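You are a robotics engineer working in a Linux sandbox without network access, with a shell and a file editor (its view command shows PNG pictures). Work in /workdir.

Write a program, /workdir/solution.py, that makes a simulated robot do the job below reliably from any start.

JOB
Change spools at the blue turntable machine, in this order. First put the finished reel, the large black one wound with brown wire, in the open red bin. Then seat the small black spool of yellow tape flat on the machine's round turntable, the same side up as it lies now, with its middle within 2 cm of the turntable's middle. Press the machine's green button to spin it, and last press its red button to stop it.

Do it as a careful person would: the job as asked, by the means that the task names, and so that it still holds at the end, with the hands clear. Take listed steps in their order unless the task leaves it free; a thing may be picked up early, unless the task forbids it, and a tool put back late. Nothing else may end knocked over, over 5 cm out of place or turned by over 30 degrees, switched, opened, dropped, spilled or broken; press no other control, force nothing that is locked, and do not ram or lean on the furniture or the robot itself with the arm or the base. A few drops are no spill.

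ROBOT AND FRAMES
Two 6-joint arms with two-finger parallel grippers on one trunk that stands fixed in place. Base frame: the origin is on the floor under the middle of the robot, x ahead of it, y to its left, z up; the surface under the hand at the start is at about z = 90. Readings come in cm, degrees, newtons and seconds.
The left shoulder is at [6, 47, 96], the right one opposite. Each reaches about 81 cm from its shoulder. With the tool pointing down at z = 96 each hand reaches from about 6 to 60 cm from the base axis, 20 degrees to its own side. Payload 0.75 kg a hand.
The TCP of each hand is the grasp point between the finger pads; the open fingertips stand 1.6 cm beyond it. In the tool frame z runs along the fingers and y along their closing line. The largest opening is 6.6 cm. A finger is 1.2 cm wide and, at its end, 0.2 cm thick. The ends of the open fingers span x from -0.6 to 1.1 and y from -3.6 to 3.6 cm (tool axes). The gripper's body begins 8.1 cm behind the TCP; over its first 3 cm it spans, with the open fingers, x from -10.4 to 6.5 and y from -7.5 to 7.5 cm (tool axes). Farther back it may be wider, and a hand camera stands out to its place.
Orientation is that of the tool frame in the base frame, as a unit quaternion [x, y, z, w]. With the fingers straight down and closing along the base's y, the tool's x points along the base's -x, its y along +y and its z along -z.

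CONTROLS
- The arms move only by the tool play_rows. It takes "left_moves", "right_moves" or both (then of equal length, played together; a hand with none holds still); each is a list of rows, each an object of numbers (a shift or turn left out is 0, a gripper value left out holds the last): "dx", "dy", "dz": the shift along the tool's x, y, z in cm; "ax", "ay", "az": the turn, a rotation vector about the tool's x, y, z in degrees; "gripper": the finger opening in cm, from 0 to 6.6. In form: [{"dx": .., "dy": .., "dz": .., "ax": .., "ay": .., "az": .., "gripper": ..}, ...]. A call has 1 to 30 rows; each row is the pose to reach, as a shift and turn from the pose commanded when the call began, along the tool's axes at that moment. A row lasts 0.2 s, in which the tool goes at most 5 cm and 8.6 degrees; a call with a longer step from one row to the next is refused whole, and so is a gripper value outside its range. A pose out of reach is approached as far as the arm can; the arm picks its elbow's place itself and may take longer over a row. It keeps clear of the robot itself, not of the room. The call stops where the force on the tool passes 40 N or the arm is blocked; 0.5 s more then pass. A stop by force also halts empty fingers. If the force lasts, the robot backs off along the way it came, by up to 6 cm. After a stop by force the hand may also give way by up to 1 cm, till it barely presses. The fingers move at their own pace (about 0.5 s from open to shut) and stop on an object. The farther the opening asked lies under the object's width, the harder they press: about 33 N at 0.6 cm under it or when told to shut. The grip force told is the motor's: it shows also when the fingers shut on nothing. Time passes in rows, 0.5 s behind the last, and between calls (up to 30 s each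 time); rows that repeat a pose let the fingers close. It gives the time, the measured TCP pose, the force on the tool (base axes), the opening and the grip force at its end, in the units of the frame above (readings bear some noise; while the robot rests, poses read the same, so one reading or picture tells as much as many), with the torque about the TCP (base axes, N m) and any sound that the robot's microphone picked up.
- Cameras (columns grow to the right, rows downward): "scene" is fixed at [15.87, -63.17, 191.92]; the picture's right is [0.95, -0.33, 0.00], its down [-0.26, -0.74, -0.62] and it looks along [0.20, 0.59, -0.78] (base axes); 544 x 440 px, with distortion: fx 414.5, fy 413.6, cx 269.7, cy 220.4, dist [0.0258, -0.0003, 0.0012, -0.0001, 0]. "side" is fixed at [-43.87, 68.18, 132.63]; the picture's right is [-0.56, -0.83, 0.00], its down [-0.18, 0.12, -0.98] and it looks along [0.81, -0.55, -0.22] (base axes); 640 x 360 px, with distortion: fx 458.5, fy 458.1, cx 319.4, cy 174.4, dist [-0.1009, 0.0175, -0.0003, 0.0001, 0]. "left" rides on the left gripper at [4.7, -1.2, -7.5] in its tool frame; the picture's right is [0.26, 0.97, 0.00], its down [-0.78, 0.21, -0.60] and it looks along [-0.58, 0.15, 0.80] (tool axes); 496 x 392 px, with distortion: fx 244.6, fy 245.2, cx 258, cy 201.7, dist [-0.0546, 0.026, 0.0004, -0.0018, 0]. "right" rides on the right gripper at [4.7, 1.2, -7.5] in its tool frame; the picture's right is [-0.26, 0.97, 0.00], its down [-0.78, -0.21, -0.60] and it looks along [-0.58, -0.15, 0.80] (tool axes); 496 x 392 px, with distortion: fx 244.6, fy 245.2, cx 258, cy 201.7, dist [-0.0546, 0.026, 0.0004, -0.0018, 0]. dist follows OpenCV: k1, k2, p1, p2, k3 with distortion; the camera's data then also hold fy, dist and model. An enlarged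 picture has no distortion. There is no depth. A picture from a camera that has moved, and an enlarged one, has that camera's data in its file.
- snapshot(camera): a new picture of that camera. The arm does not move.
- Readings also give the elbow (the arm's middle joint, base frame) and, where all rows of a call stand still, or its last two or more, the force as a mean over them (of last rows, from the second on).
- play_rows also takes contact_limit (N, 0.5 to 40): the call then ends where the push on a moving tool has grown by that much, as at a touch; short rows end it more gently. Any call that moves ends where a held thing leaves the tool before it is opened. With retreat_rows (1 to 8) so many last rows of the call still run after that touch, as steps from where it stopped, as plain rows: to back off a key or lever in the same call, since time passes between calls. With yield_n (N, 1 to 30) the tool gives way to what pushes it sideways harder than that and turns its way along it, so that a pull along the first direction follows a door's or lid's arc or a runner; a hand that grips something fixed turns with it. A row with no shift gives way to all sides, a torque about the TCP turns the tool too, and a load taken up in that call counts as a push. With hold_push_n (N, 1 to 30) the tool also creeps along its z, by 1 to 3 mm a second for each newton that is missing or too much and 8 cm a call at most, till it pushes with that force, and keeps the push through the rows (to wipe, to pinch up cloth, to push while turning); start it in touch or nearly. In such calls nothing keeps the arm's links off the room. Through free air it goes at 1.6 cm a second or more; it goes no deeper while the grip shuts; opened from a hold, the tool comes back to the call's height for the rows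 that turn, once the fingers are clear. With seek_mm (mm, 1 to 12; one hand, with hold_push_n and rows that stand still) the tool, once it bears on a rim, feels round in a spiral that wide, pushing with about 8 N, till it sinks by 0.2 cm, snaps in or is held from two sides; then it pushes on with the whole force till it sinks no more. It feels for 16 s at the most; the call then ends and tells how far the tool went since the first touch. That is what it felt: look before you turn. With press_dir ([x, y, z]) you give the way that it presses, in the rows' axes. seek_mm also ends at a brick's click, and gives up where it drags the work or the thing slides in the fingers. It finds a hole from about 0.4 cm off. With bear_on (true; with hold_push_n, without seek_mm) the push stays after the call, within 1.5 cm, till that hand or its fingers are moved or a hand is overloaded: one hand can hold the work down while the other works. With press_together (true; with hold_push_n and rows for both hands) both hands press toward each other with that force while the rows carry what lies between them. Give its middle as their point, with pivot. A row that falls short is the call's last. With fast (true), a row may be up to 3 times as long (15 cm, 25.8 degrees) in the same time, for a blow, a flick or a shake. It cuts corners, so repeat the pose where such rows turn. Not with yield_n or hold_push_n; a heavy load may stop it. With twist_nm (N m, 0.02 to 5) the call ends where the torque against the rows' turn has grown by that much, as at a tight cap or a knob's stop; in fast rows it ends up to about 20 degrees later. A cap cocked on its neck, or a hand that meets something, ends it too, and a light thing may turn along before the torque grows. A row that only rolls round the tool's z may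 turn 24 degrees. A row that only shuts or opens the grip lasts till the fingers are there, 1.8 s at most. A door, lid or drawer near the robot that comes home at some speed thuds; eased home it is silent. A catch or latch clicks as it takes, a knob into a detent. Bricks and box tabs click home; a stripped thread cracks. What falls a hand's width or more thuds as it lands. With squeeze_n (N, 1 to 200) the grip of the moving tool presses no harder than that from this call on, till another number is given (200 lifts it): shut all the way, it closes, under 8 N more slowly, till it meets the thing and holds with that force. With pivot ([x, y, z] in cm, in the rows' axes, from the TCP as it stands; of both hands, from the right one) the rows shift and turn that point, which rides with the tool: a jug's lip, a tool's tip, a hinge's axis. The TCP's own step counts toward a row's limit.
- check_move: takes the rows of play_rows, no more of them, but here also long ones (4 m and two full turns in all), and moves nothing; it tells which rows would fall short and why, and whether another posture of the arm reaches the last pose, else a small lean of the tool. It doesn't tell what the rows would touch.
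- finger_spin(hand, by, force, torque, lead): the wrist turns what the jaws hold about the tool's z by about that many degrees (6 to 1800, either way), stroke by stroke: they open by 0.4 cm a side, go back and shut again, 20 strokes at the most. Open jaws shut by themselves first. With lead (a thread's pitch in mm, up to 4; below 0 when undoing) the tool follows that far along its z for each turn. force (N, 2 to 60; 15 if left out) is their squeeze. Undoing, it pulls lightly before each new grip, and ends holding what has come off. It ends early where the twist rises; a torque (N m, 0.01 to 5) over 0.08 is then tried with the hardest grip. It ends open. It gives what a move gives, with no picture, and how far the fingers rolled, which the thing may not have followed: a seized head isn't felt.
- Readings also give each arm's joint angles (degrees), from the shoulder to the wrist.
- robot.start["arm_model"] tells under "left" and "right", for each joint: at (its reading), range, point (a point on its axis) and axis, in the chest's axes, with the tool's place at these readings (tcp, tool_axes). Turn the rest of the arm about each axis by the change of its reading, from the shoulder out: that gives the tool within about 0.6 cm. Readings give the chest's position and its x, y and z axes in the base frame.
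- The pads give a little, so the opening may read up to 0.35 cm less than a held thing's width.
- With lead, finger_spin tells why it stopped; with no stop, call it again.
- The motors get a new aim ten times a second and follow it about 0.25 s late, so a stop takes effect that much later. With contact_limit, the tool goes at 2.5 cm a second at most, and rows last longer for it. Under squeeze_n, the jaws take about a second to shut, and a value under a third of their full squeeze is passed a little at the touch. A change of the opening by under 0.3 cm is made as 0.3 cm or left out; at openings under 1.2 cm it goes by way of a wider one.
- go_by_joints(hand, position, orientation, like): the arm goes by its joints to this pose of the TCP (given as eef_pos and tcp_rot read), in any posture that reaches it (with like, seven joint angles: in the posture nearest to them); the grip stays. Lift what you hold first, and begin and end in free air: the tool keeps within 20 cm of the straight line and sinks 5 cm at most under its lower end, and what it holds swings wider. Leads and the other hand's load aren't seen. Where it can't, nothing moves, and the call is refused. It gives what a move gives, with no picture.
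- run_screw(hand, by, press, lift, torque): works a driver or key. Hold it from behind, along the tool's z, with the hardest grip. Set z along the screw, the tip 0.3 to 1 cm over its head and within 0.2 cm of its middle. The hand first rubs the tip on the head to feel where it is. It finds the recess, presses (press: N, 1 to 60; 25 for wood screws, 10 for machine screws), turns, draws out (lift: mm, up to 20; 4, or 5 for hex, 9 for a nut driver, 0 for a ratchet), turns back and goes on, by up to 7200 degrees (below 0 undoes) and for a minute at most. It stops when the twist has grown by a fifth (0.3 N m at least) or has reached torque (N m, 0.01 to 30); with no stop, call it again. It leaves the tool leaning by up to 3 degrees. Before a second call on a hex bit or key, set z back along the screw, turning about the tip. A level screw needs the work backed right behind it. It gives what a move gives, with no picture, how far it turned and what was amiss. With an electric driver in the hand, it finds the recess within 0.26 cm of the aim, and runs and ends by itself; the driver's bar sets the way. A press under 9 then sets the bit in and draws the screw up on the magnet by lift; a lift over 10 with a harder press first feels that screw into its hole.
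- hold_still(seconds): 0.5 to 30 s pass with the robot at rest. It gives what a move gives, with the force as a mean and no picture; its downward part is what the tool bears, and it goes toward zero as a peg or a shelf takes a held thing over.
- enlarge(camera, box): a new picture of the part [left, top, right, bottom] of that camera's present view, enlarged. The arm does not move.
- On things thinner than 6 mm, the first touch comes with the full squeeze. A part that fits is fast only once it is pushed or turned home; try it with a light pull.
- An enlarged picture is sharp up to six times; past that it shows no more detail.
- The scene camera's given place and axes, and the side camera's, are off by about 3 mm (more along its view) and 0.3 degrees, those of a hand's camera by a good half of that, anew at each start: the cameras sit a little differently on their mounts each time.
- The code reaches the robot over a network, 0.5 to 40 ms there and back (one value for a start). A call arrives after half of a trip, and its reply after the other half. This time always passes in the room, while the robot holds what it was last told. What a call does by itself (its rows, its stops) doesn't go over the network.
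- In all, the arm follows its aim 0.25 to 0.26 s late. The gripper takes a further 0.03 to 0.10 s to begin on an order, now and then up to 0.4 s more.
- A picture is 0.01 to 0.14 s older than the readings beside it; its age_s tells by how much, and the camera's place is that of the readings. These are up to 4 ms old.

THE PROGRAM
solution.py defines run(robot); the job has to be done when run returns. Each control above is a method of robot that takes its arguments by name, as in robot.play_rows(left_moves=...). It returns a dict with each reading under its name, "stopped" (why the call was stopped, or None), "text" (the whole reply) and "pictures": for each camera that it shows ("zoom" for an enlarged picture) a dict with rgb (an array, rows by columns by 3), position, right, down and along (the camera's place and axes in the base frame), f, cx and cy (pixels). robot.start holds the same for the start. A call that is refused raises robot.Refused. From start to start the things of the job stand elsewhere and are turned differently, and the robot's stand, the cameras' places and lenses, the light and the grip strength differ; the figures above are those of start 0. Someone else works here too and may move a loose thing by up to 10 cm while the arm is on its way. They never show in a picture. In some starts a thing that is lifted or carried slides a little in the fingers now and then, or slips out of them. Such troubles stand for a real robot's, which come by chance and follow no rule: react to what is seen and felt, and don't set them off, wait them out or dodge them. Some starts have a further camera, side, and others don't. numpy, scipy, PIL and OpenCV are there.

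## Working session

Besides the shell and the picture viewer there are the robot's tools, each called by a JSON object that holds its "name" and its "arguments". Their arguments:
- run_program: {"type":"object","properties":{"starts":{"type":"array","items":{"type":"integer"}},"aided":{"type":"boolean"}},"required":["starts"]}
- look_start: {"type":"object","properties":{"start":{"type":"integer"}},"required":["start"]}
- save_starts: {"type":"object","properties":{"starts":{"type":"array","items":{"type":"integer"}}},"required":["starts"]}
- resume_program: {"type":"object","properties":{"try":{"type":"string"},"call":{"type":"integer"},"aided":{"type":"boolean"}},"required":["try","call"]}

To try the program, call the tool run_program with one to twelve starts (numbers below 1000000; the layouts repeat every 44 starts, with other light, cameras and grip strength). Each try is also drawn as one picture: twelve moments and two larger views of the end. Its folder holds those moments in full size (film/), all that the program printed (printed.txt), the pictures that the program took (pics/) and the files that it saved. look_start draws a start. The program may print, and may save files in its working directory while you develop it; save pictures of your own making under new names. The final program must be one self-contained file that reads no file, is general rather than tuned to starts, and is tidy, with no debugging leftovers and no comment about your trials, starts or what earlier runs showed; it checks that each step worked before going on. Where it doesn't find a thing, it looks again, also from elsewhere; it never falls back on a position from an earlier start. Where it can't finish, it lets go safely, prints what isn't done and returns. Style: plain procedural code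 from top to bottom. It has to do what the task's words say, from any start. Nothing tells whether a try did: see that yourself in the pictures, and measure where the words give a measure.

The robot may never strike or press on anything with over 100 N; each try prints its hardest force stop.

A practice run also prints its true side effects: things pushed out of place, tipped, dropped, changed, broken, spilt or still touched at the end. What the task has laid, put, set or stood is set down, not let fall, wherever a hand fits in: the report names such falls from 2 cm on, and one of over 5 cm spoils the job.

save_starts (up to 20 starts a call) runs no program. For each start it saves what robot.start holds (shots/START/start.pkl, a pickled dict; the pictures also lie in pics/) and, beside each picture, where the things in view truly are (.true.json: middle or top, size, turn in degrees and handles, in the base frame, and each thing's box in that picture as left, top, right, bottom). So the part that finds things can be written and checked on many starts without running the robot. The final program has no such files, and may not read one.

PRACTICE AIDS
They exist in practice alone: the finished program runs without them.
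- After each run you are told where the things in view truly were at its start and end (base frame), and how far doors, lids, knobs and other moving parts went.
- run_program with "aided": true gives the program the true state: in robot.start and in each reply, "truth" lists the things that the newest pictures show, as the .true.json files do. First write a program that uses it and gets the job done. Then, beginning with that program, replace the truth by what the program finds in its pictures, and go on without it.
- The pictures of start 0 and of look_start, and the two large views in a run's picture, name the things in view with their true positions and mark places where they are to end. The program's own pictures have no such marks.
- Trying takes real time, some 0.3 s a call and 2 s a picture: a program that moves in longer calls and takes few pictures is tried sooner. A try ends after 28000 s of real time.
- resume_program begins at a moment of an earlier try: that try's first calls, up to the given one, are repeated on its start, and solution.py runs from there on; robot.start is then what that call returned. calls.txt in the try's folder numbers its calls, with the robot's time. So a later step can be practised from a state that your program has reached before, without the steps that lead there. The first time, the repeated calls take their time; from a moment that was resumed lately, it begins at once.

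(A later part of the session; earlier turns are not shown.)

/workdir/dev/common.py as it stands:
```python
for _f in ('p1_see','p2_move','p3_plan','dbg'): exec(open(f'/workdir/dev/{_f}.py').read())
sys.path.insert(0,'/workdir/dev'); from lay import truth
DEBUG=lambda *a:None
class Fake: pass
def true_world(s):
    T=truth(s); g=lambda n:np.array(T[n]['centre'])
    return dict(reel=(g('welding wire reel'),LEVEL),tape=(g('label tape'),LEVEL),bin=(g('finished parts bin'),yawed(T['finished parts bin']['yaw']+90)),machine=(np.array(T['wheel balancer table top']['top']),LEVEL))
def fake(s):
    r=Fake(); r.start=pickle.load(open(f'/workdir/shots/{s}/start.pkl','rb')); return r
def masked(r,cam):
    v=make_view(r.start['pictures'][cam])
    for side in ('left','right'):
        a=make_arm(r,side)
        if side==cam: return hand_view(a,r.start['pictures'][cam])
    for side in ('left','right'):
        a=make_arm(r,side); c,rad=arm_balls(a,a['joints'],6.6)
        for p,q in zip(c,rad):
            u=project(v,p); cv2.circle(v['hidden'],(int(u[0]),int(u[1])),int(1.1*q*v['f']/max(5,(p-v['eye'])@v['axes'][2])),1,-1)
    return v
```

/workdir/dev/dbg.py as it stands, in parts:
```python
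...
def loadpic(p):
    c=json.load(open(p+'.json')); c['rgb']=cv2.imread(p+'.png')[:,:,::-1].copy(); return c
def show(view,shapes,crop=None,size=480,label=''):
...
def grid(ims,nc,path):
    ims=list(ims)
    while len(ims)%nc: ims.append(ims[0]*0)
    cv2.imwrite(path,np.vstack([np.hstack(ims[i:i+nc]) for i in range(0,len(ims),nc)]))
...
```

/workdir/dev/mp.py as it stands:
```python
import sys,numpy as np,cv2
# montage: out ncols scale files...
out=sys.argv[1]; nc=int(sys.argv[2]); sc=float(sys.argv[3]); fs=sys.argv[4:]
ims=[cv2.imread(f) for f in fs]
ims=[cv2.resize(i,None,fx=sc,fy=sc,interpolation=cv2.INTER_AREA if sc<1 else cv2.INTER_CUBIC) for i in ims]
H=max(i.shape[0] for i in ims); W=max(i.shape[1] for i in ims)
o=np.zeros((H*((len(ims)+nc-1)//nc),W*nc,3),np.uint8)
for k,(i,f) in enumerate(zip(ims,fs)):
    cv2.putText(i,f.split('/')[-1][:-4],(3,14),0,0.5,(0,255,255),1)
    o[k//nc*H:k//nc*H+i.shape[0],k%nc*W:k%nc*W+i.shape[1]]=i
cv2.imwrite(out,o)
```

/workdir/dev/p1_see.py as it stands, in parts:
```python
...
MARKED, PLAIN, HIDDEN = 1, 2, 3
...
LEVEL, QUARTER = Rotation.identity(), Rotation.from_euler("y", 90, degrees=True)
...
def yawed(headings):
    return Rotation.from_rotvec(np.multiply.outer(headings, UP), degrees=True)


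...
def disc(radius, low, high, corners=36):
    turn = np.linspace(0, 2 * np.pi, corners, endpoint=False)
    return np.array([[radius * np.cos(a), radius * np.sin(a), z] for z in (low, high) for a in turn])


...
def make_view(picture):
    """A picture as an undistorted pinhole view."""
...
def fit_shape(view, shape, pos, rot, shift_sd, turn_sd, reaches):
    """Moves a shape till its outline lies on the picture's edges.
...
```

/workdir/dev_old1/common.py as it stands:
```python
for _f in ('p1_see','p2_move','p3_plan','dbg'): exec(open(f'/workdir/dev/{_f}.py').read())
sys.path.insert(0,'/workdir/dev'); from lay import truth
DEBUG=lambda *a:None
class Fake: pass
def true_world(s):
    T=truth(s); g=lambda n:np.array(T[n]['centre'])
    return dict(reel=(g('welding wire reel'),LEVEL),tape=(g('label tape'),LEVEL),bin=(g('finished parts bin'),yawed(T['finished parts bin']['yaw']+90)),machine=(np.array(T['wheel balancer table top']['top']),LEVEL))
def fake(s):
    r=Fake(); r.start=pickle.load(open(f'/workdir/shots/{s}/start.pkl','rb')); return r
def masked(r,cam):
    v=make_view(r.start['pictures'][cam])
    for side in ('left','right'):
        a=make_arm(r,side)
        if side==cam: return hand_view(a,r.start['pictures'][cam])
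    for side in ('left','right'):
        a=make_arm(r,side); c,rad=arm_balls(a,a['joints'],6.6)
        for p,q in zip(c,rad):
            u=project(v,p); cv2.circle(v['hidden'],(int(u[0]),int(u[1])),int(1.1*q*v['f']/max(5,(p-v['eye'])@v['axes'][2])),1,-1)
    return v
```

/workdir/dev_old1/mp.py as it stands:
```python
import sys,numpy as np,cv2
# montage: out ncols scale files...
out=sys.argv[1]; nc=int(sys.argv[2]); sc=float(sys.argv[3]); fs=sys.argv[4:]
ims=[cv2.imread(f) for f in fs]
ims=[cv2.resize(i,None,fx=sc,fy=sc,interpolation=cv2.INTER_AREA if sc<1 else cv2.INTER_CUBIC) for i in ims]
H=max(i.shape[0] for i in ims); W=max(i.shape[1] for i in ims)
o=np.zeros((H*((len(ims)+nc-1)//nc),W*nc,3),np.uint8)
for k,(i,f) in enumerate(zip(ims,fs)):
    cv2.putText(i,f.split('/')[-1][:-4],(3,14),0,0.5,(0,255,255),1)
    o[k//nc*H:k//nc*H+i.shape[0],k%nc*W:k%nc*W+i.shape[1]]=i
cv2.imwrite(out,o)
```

```bash
cd /workdir; grep -v -E "chest|elbow|^, |renew" runs/016_start2/log.txt | sed "s/('labe[^)]*)//" | cut -c1-170 | awk 'NR<=75'; echo ...; grep -v -E "chest|elbow|^, |renew" runs/016_start2/log.txt | sed "s/('weld[^)]*)//; s/('fini[^)]*)//" | cut -c1-170 | tail -62
```

```text
mount left [-0.07 -0.02  0.48] 0.98
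mount right [-0.04  0.02  0.13] 0.97
  travel left [ 15.    62.58 110.03] h 90.0 7.0 0.0 short 0.0 gap 7.2 [ 60. -22. 101.  -0. 101.   0.]
  travel right [ 15.   -62.6  110.03] h 90.0 0.0 0.0 short 0.0 gap 7.2 [-60. -22. 101.   0. 101.  -0.]
TRUE {'reel': ([54.4, -8.0, 93.0], 16.0, 0), 'tape': ([41.7, 2.5, 91.4], 36.0, 0), 'bin': ([59.4, -26.1, 93.7], 21.0, 0)}
wall grip right 35.0 2.8057889476839057 [ 2.06 -2.9   2.96]
  travel right [ 49.75  -8.55 101.84] h 108.0 0.0 25.0 short 0.0 gap 4.2 [40. 34. 62.  3. 49. -6.]
  move right [ 49.75  -8.55 101.84] err [ 0.1   0.04 -0.22] [0.1 0.  0. ] [-10.4, -8.8, -2.8] 51.8
  seen reel [54.59 -7.29 93.54] 0 lean [0.33 2.93 0.  ] 0.89
  move right [51.13 -6.17 98.88] err [ 0.02  0.04 -0.16] [-0.   0.2 -0.2] [-13.4, -13.3, -2.0] 53.0
  seen reel [54.05 -7.07 93.39] 0 lean [ 0.15  2.77 -0.  ] 0.96
  move right [52.01 -5.04 97.  ] err [ 0.   -0.01 -0.04] [-0.1  0.  -0.1] [-15.0, -14.2, -1.2] 53.7
   PEEK in ('weld', 54.4, -8.0, 93.0, 16.0, 0) ('fini', 59.4, -26.1, 93.7, 21.0, 0) 
  grip 0 3.94 32.5 [52.1  -4.86 97.23]
  move right [52.1  -4.86 99.23] err [-0.12 -0.08 -0.77] [-0.5  0.7 -0.2] [-1.4, -2.4, -11.1] 54.6
  load [ 1.89 -2.84  3.22] [-0.57 -0.03 -0.82] 0.87
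   PEEK up ('weld', 54.5, -7.7, 94.3, 21.0, 2) ('fini', 59.4, -26.1, 93.7, 21.0, 0) 
tipping [ 37. -19.  90.] 0.0 cost 0.6 jump 11.4 crowd 1.1 lift 0.0
  load [ 1.92 -2.79  3.29] [-0.56 -0.03 -0.82] 0.84
  move right [ 39.17 -21.67  99.48] err [-0.02 -0.02  0.05] [0.2 0.  0. ] [2.7, -0.1, 3.6] 37.7
  STOP stopped in row 13 (right hand): the force on the tool changed by as much as was asked; the commanded pose now  [3.7, 0.2, -2.1]
  lower 3.684200340713727 [ 0.33  0.05 -3.11] [3.7, 0.2, -2.1]
   PEEK down ('weld', 38.6, -19.5, 95.1, 41.0, 86) ('fini', 59.4, -26.1, 93.7, 21.0, 0) 
  move right [ 39.59 -22.11  97.07] err [-0.17 -0.11 -0.1 ] [-0.3  0.3  0.3] [5.0, 2.1, -3.3] 37.5
   PEEK out ('weld', 38.7, -19.5, 94.9, 42.0, 89) ('fini', 59.4, -26.1, 93.7, 21.0, 0) 
  move right [ 39.71 -22.8   96.87] err [0.07 0.03 0.42] [ 0.2 -0.1  0. ] [-9.0, -0.1, -1.9] 37.5
   PEEK out ('weld', 38.7, -19.5, 94.9, 42.0, 89) ('fini', 59.4, -26.1, 93.7, 21.0, 0) 
  move right [ 39.84 -23.59  96.77] err [ 0.07 -0.03  0.46] [ 0.2 -0.  -0.3] [3.9, 2.0, 2.0] 37.6
   PEEK out ('weld', 38.7, -19.5, 94.9, 42.0, 89) ('fini', 59.4, -26.1, 93.7, 21.0, 0) 
  move right [ 40.27 -26.05  97.07] err [0.12 0.02 0.48] [ 0.1 -0.6  0. ] [-13.6, 1.4, 3.3] 37.8
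   PEEK out ('weld', 38.7, -19.5, 94.9, 42.0, 89) ('fini', 59.4, -26.1, 93.7, 21.0, 0) 
  seen reel [ 37.18 -19.04  93.5 ] -46 lean [0.99 3.57 0.02] 0.91
  travel right [ 15.   -62.6  110.03] h 90.0 0.0 0.0 short 0.0 gap 0.7 [-60. -22. 101.   0. 101.  -0.]
TRUE {'reel': ([38.7, -19.5, 94.9], 42.0, 89), 'tape': ([41.7, 2.5, 91.4], 36.0, 0), 'bin': ([59.4, -26.1, 93.7], 21.0, 0)}
binning 0.0 0.0 -14.0 0.0 6.4 [  0.45   0.77   1.55   3.45  15.61  21.35 104.63 163.98]
  travel right [ 56.02 -27.02 109.28] h 90.0 0.0 15.0 short 0.0 gap 6.0 [ 22.  43.  27.  -0.  96. -89.]
  move right [ 56.02 -27.02 109.28] err [-0.07  0.06  0.36] [ 0.2 -0.3  0. ] [0.4, 0.9, -8.6] 58.9
  seen bin [ 60.32 -26.05  93.91] 110 lean [1.02 1.92 0.  ] 0.84
  travel right [ 38.95 -19.26 106.2 ] h 90.0 0.0 0.0 short 0.0 gap 4.5 [41. 25. 60. -2. 94. -3.]
  move right [ 38.95 -19.26 106.2 ] err [ 0.02  0.06 -0.41] [-0.3  0.2 -0. ] [-6.4, -5.9, -2.4] 52.6
  seen reel [ 39.03 -18.84  94.74] -48 lean [2.13 2.92 0.01] 0.73
  move right [ 39.1  -18.39 102.05] err [ 0.05 -0.03 -0.08] [-0.1  0.5  0.2] [2.1, 0.8, 7.1] 50.9
  seen reel [ 38.81 -18.71  94.81] -48 lean [2.14 2.93 0.01] 0.7
  move right [ 39.07 -18.47  99.21] err [ 0.07  0.06 -0.08] [ 0.1  0.  -0.2] [3.1, 3.5, 6.1] 49.5
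   PEEK in ('weld', 38.7, -19.5, 94.9, 42.0, 89) ('fini', 59.4, -26.1, 93.7, 21.0, 0) 
  grip 0 5.97 32.9 [ 39.12 -18.42  99.06]
  move right [ 39.12 -18.42 101.06] err [-0.06 -0.09 -0.43] [-0.6  0.4 -0.3] [-0.6, -1.0, -11.2] 50.4
  load [ 0.45 -0.    4.17] [-0. -1. -0.] 0.66
   PEEK up ('weld', 38.6, -19.6, 96.5, 42.0, 89) ('fini', 59.4, -26.1, 93.7, 21.0, 0) 
  travel right [ 56.41 -26.66 109.37] h 90.0 0.0 15.0 short 0.0 gap 1.1 [ 23.  43.  27.  -2.  95. -88.]
  load [0.44 0.02 4.18] [-0. -1. -0.] 0.61
  move right [ 56.44 -26.56 109.16] err [ 0.03  0.07 -0.37] [-0.1  0.5  0.5] [33.7, 13.1, 13.6] 59.3
bin change 0.0013728507 17470.693
  move right [ 56.63 -26.43 108.11] err [ 0.02  0.02 -0.16] [0. 0. 0.] [33.4, 12.4, 12.3] 59.1
  STOP stopped in row 8 (right hand): the force on the tool changed by as much as was asked; the commanded pose now l [-24.9, -10.5, -13.9]
  lower 8.0 [ 0.73  0.25 -3.88] [-24.9, -10.5, -13.9]
  STOP stopped in row 5 (right hand): the force on the tool changed by as much as was asked; the commanded pose now l [-21.5, -9.6, -13.7]
  lower 11.5 [ 0.61  0.23 -4.07] [-21.5, -9.6, -13.7]
  STOP stopped in row 3 (right hand): the force on the tool changed by as much as was asked; the commanded pose now l [-15.7, -6.1, -6.2]
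  lower 11.5 [ 0.44  0.14 -3.76] [-15.7, -6.1, -6.2]
TROUBLE the reel did not go into the bin
  travel right [ 39.17 -18.41 100.99] h 108.0 0.0 0.0 short 0.0 gap -1.7 [42. 27. 68. -2. 85. -0.]
  move right [ 38.89 -18.3  101.33] err [-0.1  -0.06  0.35] [0. 0. 0.] [16.2, 14.1, 2.3] 50.5
  STOP stopped in row 15 (right hand): the force on the tool changed by as much as was asked; the commanded pose now  [-9.5, -9.5, -7.4]
  lower 4 [-0.24 -0.14 -2.89] [-9.5, -9.5, -7.4]
  grip 6.6 6.61 0.0 [ 38.66 -18.43  99.16]
  move right [ 38.67 -18.44 103.14] err [-0.1  -0.08  0.89] [ 0.5 -0.3 -0.2] [-0.4, 0.6, -9.3] 51.2
  travel right [ 15.   -62.6  110.03] h 108.0 15.0 0.0 short 0.0 gap 2.3 [-60. -22. 101.   0. 101.  -0.]
TRUE {'reel': ([38.0, -19.3, 94.9], 42.0, 89), 'tape': ([41.7, 2.5, 91.4], 36.0, 0), 'bin': ([58.9, -26.3, 93.7], 21.0, 0)}
binning 0.0 0.0 -14.0 0.0 6.1 [  0.36   0.76   1.51   3.44  20.76  24.31 101.58 160.79]
  travel right [ 55.52 -27.22 109.28] h 90.0 0.0 15.0 short 0.0 gap 6.2 [ 22.  41.  30.  -0.  95. -89.]
  move right [ 55.52 -27.22 109.28] err [ 0.22 -0.03 -0.05] [-0.3 -0.3  0.1] [-25.4, -10.2, -14.6] 58.5
  seen bin [ 59.79 -26.22  93.84] 110 lean [1.23 2.05 0.  ] 0.89
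  travel right [ 38.26 -19.07 106.2 ] h 90.0 0.0 0.0 short 0.0 gap 4.5 [42. 24. 62. -2. 94. -0.]
  move right [ 38.26 -19.07 106.2 ] err [ 0.02 -0.09 -0.42] [-0.3  0.2 -0.1] [0.7, -0.1, -8.8] 52.3
...
  grip 6.6 6.61 0.1 [ 37.88 -18.1   99.12]
  move right [ 37.84 -18.1  103.11] err [-0.03 -0.09  0.75] [ 0.6 -0.5 -0.4] [0.0, 0.2, -8.7] 50.7
  travel right [ 15.   -62.6  110.03] h 108.0 25.0 0.0 short 0.0 gap 2.1 [-60. -22. 101.   0. 101.  -0.]
TRUE {'reel': ([37.3, -19.1, 95.0], 42.0, 90), 'tape': ([41.7, 2.5, 91.4], 36.0, 0), 'bin': ([57.3, -26.9, 93.7], 21.0, 0)}
shift left 30.0 1.8952756379784934 2.7221809785930637
  travel left [37.02  1.68 99.12] h 112.0 0.0 7.0 short 0.0 gap 2.8 [-66.  45.  47.  29.  81. -79.]
  move left [37.02  1.68 99.12] err [ 0.05  0.03 -0.28] [ 0.2 -0.  -0.1] [-9.7, 19.8, -4.0] 55.5
  seen tape [41.34  3.47 90.86] 0 lean [ 0.81 -3.    0.  ] 0.99
  move left [39.05  3.1  95.38] err [-0.01 -0.1  -0.46] [ 0.   0.1 -0.1] [-4.8, 6.9, 0.3] 53.8
  move left [39.05  3.1  95.38] err [-0.02  0.   -0.17] [ 0.1  0.5 -0.1] [-1.2, 1.6, -10.2] 53.8
  seen tape [41.78  3.51 91.3 ] 0 lean [ 0.98 -3.06 -0.  ] 0.97
  move left [39.07  3.05 95.56] err [ 0.05 -0.02  0.21] [-0.1  0.1  0.1] [6.5, -10.6, -3.3] 53.9
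  seen tape [41.76  3.52 91.25] 0 lean [ 0.95 -3.04 -0.  ] 0.99
  move left [39.04  3.04 92.51] err [ 0.1  -0.12  0.52] [-0.3 -0.4  0. ] [2.6, -5.3, 9.3] 53.1
  move left [39.04  3.04 92.51] err [ 0.04 -0.15  0.45] [ 0.2 -0.7 -1.1] [5.0, -16.3, 15.2] 53.1
  move left [41.61  3.49 92.51] err [-1.18 -0.76 -0.49] [-0.1  0.7 -0.8] [-16.0, 12.7, -0.8] 53.9
  move left [41.61  3.49 92.51] err [-1.04 -0.73 -0.47] [-0.1  0.7 -0.8] [-5.7, -5.9, -12.9] 53.9
TROUBLE the fingers did not get round the tape
  grip 6.6 6.61 0.1 [40.59  2.76 92.09]
  move left [38.64  2.45 95.53] err [0.3  0.16 0.26] [ 0.3 -0.7 -0.5] [0.4, 2.4, -8.5] 54.2
  travel left [ 15.    62.58 110.03] h 104.0 0.0 7.0 short 0.4 gap 0.7 [ 60. -22. 101.  -0. 101.   0.]
TRUE {'reel': ([37.3, -19.1, 95.0], 42.0, 90), 'tape': ([42.0, 2.2, 91.4], 33.0, 0), 'bin': ([57.3, -26.9, 93.7], 21.0, 0)}
shift left 30.0 2.0843224887791947 2.7221809785930637
  travel left [37.32  1.38 99.12] h 108.0 0.0 0.0 short 0.0 gap 3.1 [-66.  46.  46.  29.  81. -78.]
  move left [37.32  1.38 99.12] err [ 0.07 -0.09  0.04] [-0.3 -0.3 -0.1] [1.8, -0.4, -8.8] 55.9
  seen tape [41.62  3.18 90.95] 0 lean [ 0.94 -3.03  0.  ] 0.98
  move left [39.34  2.83 95.48] err [0.38 0.3  0.02] [-0.  -0.3  0.6] [1.0, -4.9, 7.0] 54.2
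  move left [39.34  2.83 95.48] err [-0.03  0.06 -0.25] [ 0.   0.2 -0.1] [0.5, 0.0, 5.0] 54.2
  move left [39.34  2.83 95.48] err [-0.08 -0.02 -0.17] [ 0.3  0.5 -0.3] [-11.3, 22.4, -4.4] 54.2
  seen tape [42.03  3.17 91.25] 0 lean [ 1.02 -3.09 -0.  ] 0.97
  move left [39.33  2.7  92.52] err [ 0.01 -0.01 -0.08] [ 0.1 -0.1  0. ] [2.8, -5.4, 6.0] 53.5
  move left [41.89  3.15 92.52] err [-0.45 -0.41 -0.07] [-0.4  0.2 -0.5] [-14.5, 18.0, -1.9] 54.3
  move left [41.89  3.15 92.52] err [-0.29 -0.37 -0.07] [-0.1  0.1 -0.1] [-15.8, 17.1, -3.6] 54.3
   PEEK in   ('labe', 42.1, 2.1, 91.4, 32.0, 0)
  grip 0 6.15 33.2 [41.74  2.76 92.46]
  move left [41.74  2.76 94.46] err [0.04 0.1  0.01] [ 0.3  0.  -0. ] [-0.7, 2.3, -9.9] 55.1
  load [ 0.1  -0.02  1.35] [-0.49 -0.   -0.87] 0.8
   PEEK up   ('labe', 42.3, 2.0, 93.5, 32.0, 0)
offset [ 0.04  0.97 -0.  ]
  travel left [ 59.89  36.   106.86] h 108.0 0.0 0.0 short 1.9 gap 0.3 [-11.  31.  54.  -1.  68.  -2.]
  load [ 0.06 -0.    1.34] [-0.5  -0.   -0.87] 0.75
  move left [ 59.42  36.09 106.29] err [-0.07  0.1  -0.13] [-0.1 -0.1  0. ] [21.9, -3.6, 4.2] 52.4
  move left [ 59.35  36.19 105.46] err [-0.02 -0.14  0.  ] [ 0.1 -0.  -0.2] [23.4, -4.3, 6.5] 51.8
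  STOP stopped in row 12 (left hand): the force on the tool changed by as much as was asked; the commanded pose now l [13.5, -2.5, 8.5]
  lower 4 [ 0.03  0.25 -1.97] [13.5, -2.5, 8.5]
   PEEK down   ('labe', 60.0, 36.0, 103.2, 13.0, 2)
  grip 6.6 6.61 0.0 [ 59.31  36.48 104.06]
  move left [ 56.79  36.9  108.44] err [-0.    0.18  1.24] [ 0.1 -0.   0. ] [-0.6, -1.0, -9.4] 50.7
   PEEK free   ('labe', 59.9, 35.9, 103.1, 13.0, 0)
  travel left [ 15.    62.58 110.03] h 90.0 15.0 0.0 short 0.0 gap 3.7 [ 60. -22. 101.  -0. 101.   0.]
TRUE {'reel': ([37.3, -19.1, 95.0], 42.0, 90), 'tape': ([59.9, 35.9, 103.1], 13.0, 0), 'bin': ([57.3, -26.9, 93.7], 21.0, 0)}
button 0.0 50.0 0.691966262512674
  travel left [24.7 21.4 96.3] h 104.0 7.0 15.0 short 0.0 gap 3.1 [ -82.    3.  123.   59.   63. -115.]
  move left [24.7 21.4 96.3] err [-0.03 -0.05 -0.18] [ 0.2  0.3 -0.1] [-3.2, 12.4, -1.8] 29.0
  move left [27.7 21.4 96.3] err [-0.03  0.03 -0.07] [0.3 0.2 0.1] [-6.1, 10.3, -0.3] 29.5
  grip 0 0.0 24.6 [27.79 21.38 96.29]
   PEEK    ('labe', 59.9, 35.9, 103.1, 13.0, 0)
  STOP stopped in row 17 (left hand): the force on the tool changed by as much as was asked; the commanded pose now l [-3.6, 5.2, 0.7]
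pressed [ 1.32  0.02 -0.07] [-3.6, 5.2, 0.7]  [0.0, 1.0, 0.0], [-0.0001, 0.0, 1.0]]
stopped in row 17 (left hand): the force on the tool changed by as much as was asked; the commanded pose now lies on the row's line, as far along as the tool got
   PEEK    ('labe', 59.9, 35.9, 103.1, 13.0, 0)
  STOP stopped in row 3 (left hand): the force on the tool passed its limit at 51 N (the readings are from after the  [5.0, -0.3, -4.6]
```

```bash
cd /workdir; ls runs/016_start9/pics/*png | tail -26 | xargs -n1 basename | tr '\n' ' '; grep -A12 "^pressed" runs/016_start9/log.txt | grep -E "pressed|balancer" | cut -c1-140; P=runs/016_start9/pics; L=($(ls $P/*left.png | tail -10)); python3 dev/mp.py v/btn.png 4 0.9 ${L[@]} $(ls runs/016_start2/pics/*left.png | tail -2)
```

```text
106_zoom.png 110_left.png 115_zoom.png 118_zoom.png 122_scene.png 123_zoom.png 128_left.png 130_left.png 132_zoom.png 134_zoom.png 137_left.png 138_scene.png 140_left.png 141_scene.png 143_left.png 144_scene.png 148_left.png 150_left.png 152_zoom.png 155_zoom.png 157_left.png 158_scene.png 160_left.png 161_scene.png 163_left.png 164_scene.png pressed [ 0.32 -0.28  0.08] [-1.1, 4.3, 1.4] .0], [-0.0001, 0.0, 1.0]]
[('wheel balancer start button', -0.0), ('wheel balancer stop button', -0.0), ('wheel balancer table', 664.8)]
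[('wheel balancer start button', -0.0), ('wheel balancer stop button', -0.0), ('wheel balancer table', 1269.6)]
pressed [ 0.28 -0.13 -0.03] [-1.1, 4.1, -0.9] .0], [-0.0001, 0.0, 1.0]]
[('wheel balancer start button', -0.0), ('wheel balancer stop button', -0.0), ('wheel balancer table', 2399.9)]
[('wheel balancer start button', -0.0), ('wheel balancer stop button', -0.0), ('wheel balancer table', 2399.9)]
```

View /workdir/v/btn.png

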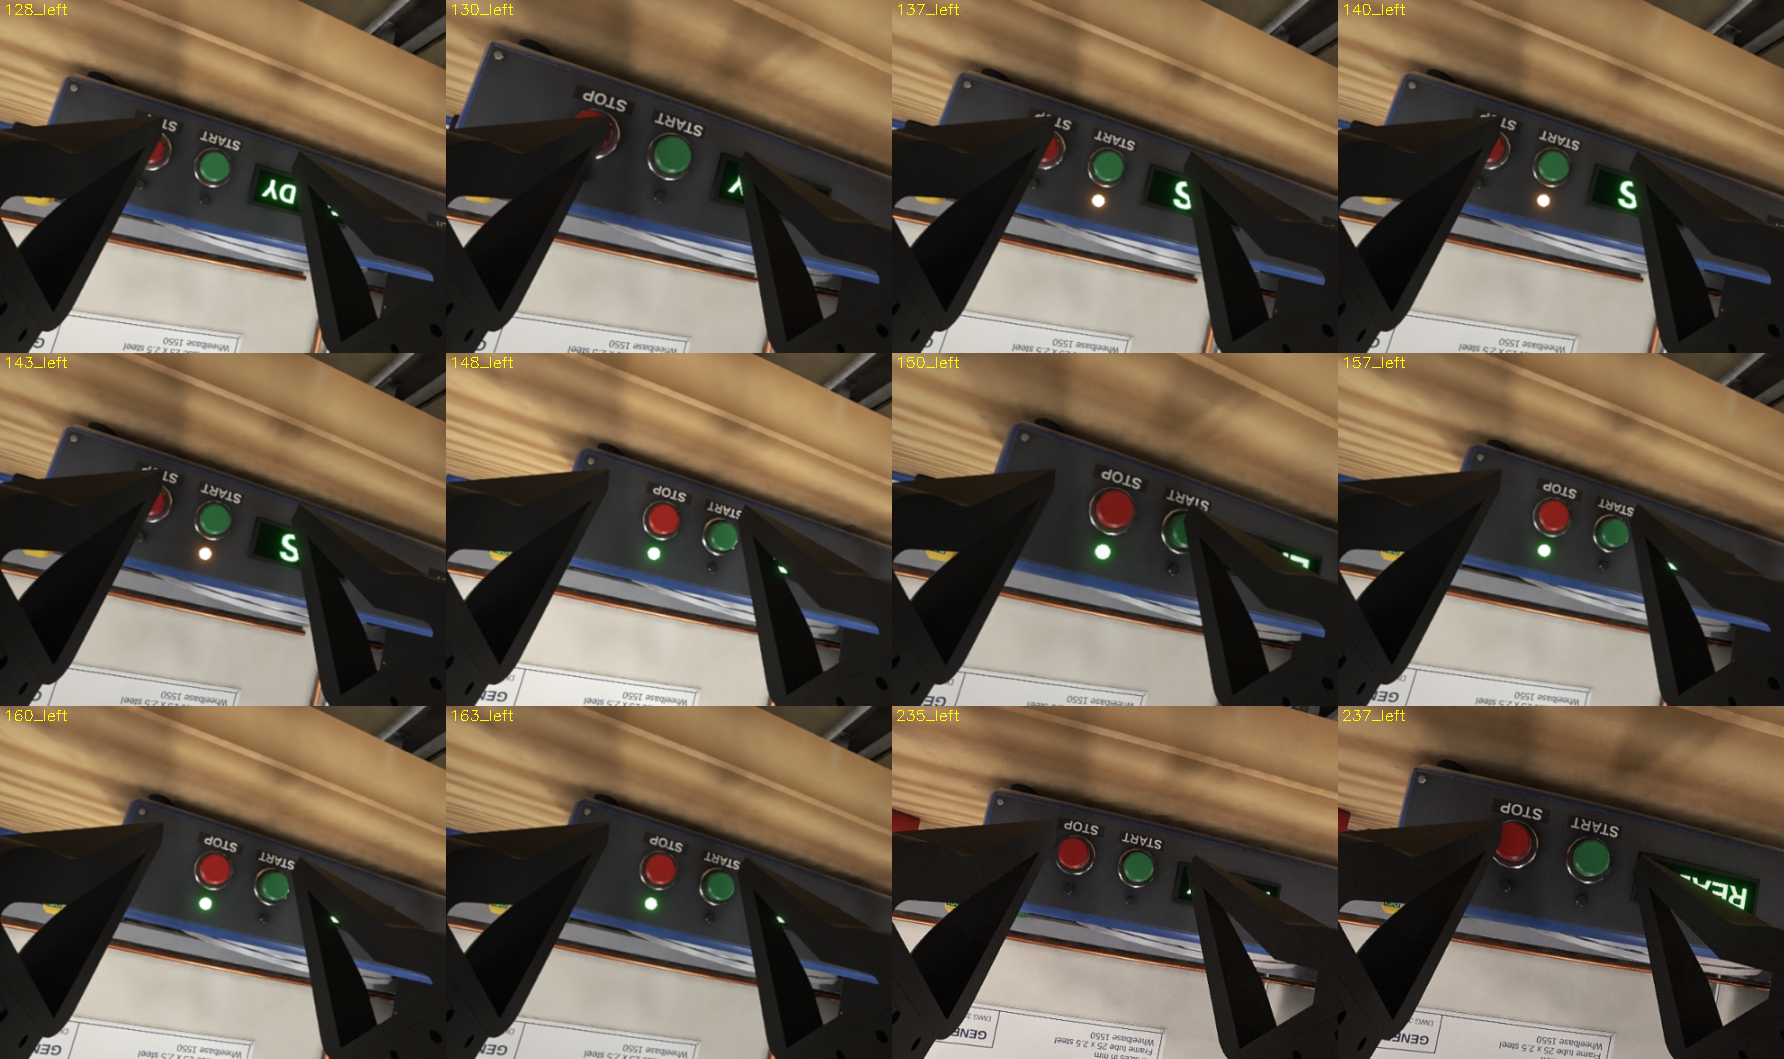

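```bash
cd /workdir; sed -n '128,166p' runs/016_start9/calls.txt | cut -c1-110; grep -E "wheel balancer table'" runs/016_start9/log.txt runs/016_start1/log.txt | sed 's/.*balancer table//' | tr '\n' ' '; P=runs/016_start9/pics; python3 dev/mp.py v/btn2.png 3 0.8 $P/132_zoom.png $P/134_zoom.png $P/152_zoom.png $P/155_zoom.png $P/138_scene.png $P/161_scene.png
```

```text
128 151.1 s snapshot
129 152.4 s play_rows
130 152.4 s snapshot
131 153.9 s play_rows
132 154.0 s enlarge
133 156.8 s play_rows
134 156.8 s enlarge
135 158.6 s play_rows
136 158.6 s snapshot
137 158.6 s snapshot
138 161.1 s hold_still
139 161.1 s snapshot
140 161.1 s snapshot
141 163.6 s hold_still
142 163.7 s snapshot
143 163.7 s snapshot
144 166.2 s hold_still
145 170.8 s play_rows
146 172.3 s play_rows
147 173.1 s go_by_joints
', 664.8)] ', 1269.6)] ', 1881.6)] ', 2399.9)] ', 2399.9)] ', 2399.9)] ', 609.6)] ', 1240.8)] ', 1869.6)] ', 2399.9)] ', 2399.9)] ', 2399.9)] 
```

View /workdir/v/btn2.png

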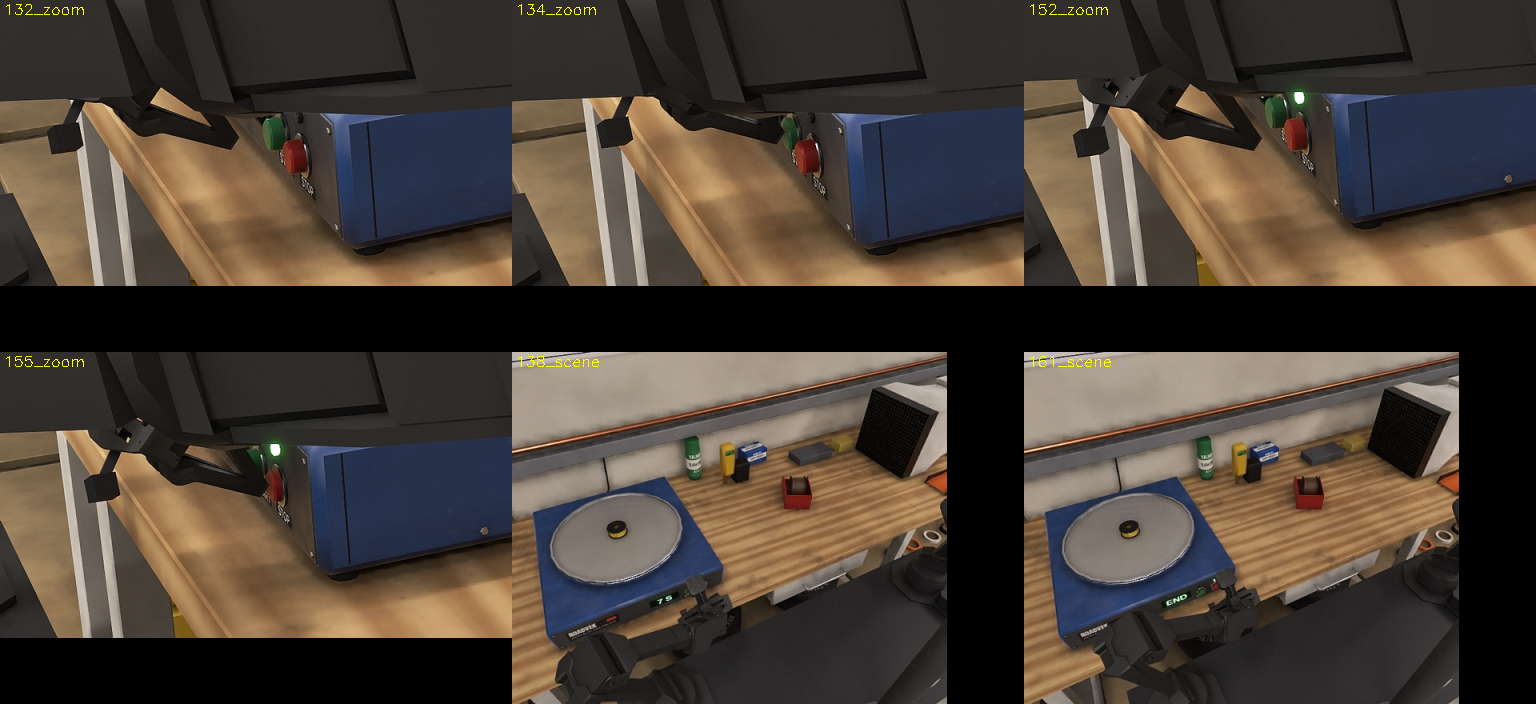

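```bash
cd /workdir; P=runs/016_start10/pics; python3 -c "
import cv2;print(cv2.imread('$P/009_zoom.png').shape)"; Q=runs/016_start9/pics; ls $Q/*png | xargs -n1 basename | head -48 | tr '\n' ' '; python3 - <<'E'
import cv2,numpy as np
P='runs/016_start10/pics/'
fs=['009_zoom','050_zoom','054_zoom','044_right','053_right','058_right','061_right','067_right']
import glob
fs=[P+f+'.png' for f in fs]+sorted(glob.glob(P+'*right.png'))[-1:]+sorted(glob.glob(P+'*left.png'))[1:4]
ims=[]
for f in fs:
    i=cv2.imread(f); k=440/max(i.shape[:2]); i=cv2.resize(i,None,fx=k,fy=k,interpolation=cv2.INTER_AREA); o=np.zeros((400,440,3),np.uint8); i=i[:400]; o[:i.shape[0],:i.shape[1]]=(255*(i/255.)**.75).astype(np.uint8); cv2.putText(o,f[-13:-4],(3,14),0,.5,(0,255,255)); ims.append(o)
cv2.imwrite('v/a.png',np.vstack([np.hstack(ims[i:i+4]) for i in (0,4,8)]))
E
```

```text
(442, 544, 3)
000_left.png 000_right.png 000_scene.png 000_side.png 008_scene.png 009_zoom.png 014_right.png 017_right.png 019_zoom.png 023_right.png 024_zoom.png 028_right.png 031_zoom.png 034_zoom.png 036_zoom.png 038_zoom.png 040_zoom.png 041_right.png 046_scene.png 047_zoom.png 052_right.png 053_zoom.png 058_right.png 062_right.png 065_zoom.png 068_right.png 069_zoom.png 073_right.png 075_zoom.png 080_zoom.png 084_zoom.png 085_right.png 090_scene.png 091_zoom.png 096_left.png 098_left.png 102_zoom.png 105_left.png 106_zoom.png 110_left.png 115_zoom.png 118_zoom.png 122_scene.png 123_zoom.png 128_left.png 130_left.png 132_zoom.png 134_zoom.png xargs: basename: terminated by signal 13
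```

View /workdir/v/a.png

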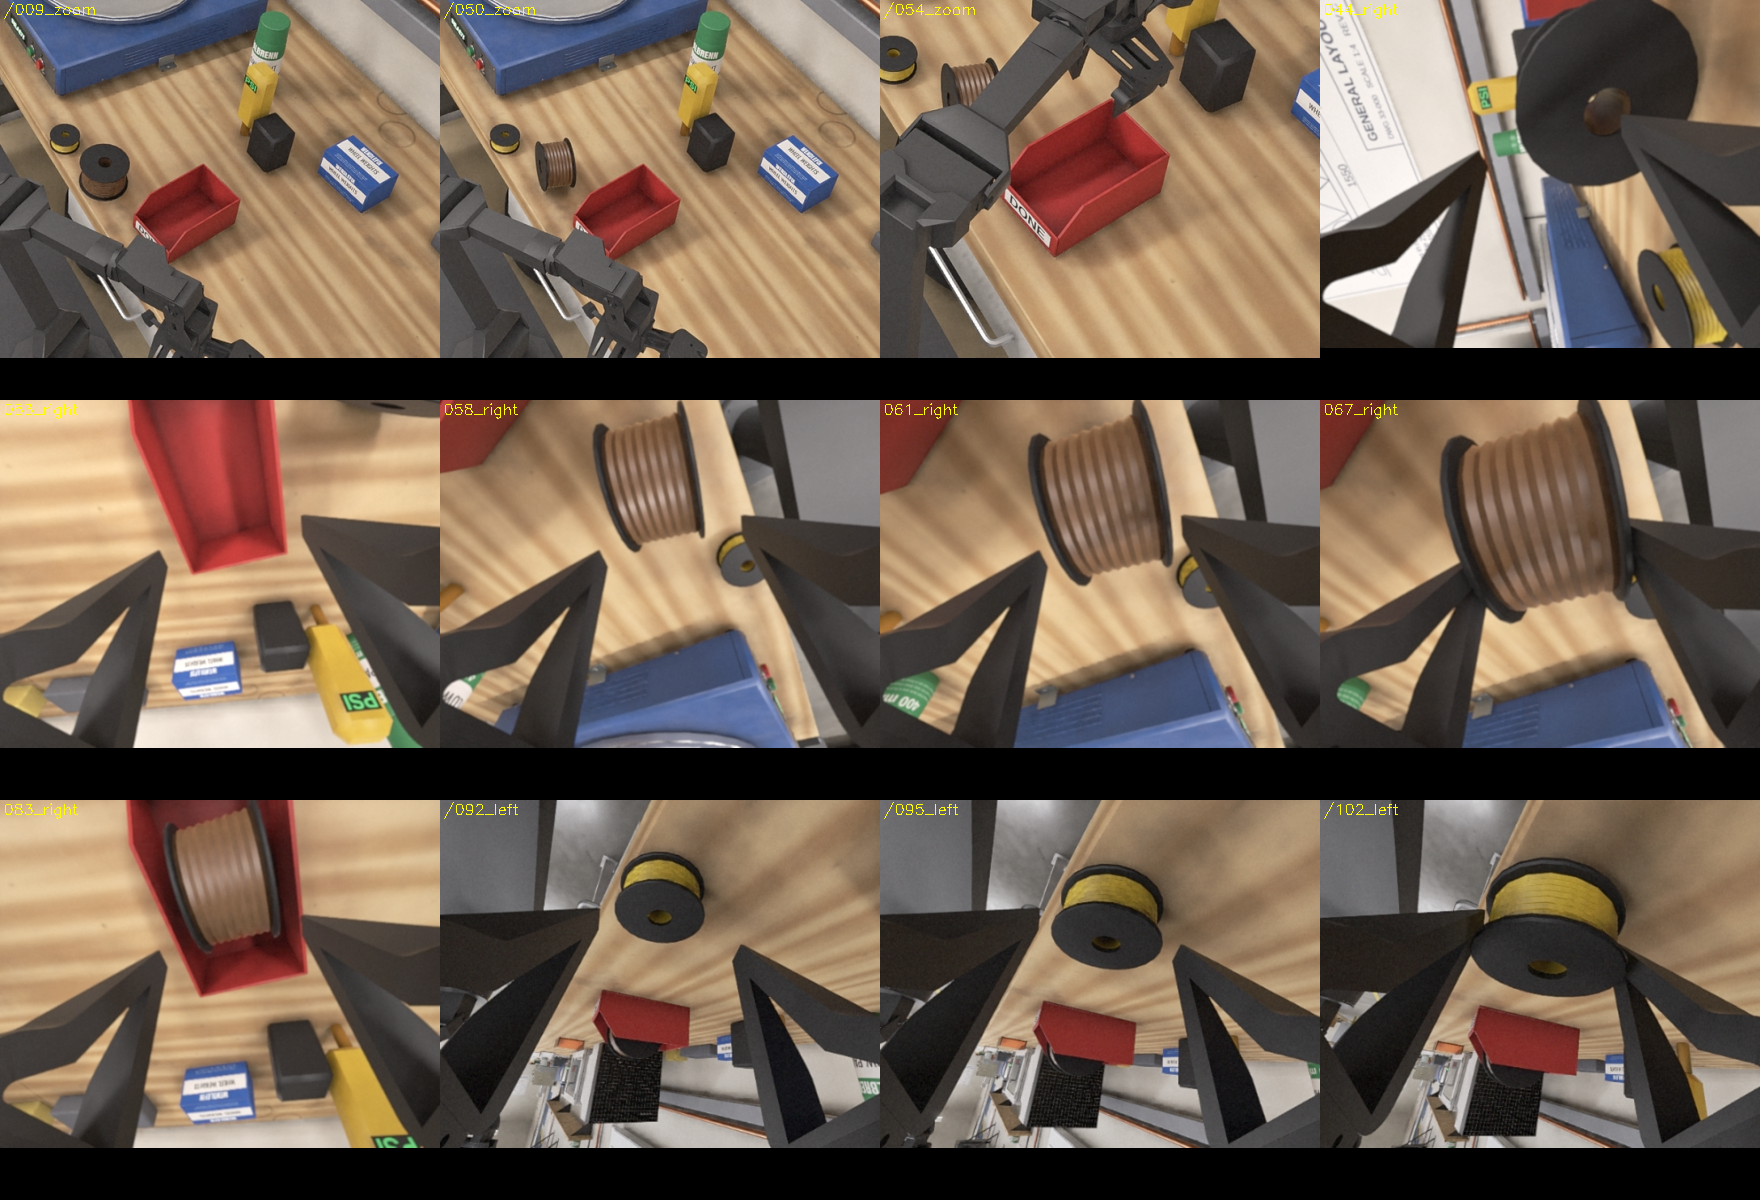

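```bash
cd /workdir; cat > dev/t_stand.py <<'E'
exec(open('/workdir/dev/common.py').read())
def sp(R,H,W,T):
    h=H/2; return dict(colour='black',parts=[(disc(R,-h,T-h),MARKED),(disc(W,T-h,h-T),PLAIN),(disc(R,h-T,h),MARKED)])
C=[('016_start10/pics/058_right',[33.3,-16.6,94.8],163),('016_start10/pics/061_right',[33.2,-16.3,94.7],163),('016_start10/pics/067_right',[33.2,-16.3,96.6],163),('016_start2/pics/'+sorted(os.path.basename(f)[:-4] for f in glob.glob('runs/016_start2/pics/*right.png'))[7],[39,-18.8,94.8],-48)]
ims=[]
for T,W in ((.25,4.42),(.32,4.42),(.4,4.42),(.32,4.55),(.4,4.55),(.32,4.3)):
    row=[]
    for f,p,h in C:
        v=make_view(loadpic('runs/'+f)); sh=sp(4.96,6,W,T)
        pos,rot,sup=fit_shape(v,sh,np.array(p),yawed(np.float64(h))*QUARTER,1.5,5,(30,20,10,5,3,3)); row.append(round(sup,2))
        if (T,W) in ((.25,4.42),(.4,4.42)): ims.append(show(v,[(sh['parts'],pos,rot)],1.15,440,f'{T} {W}'))
    print(T,W,row)
grid(ims,4,'v/a.png')
E
timeout 200 python3 dev/t_stand.py
```

```text
0.25 4.42 [0.74, 0.84, 0.7, 0.73]
0.32 4.42 [0.74, 0.84, 0.74, 0.73]
0.4 4.42 [0.75, 0.86, 0.71, 0.72]
0.32 4.55 [0.74, 0.81, 0.68, 0.72]
0.4 4.55 [0.71, 0.84, 0.72, 0.66]
0.32 4.3 [0.74, 0.85, 0.74, 0.72]
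```

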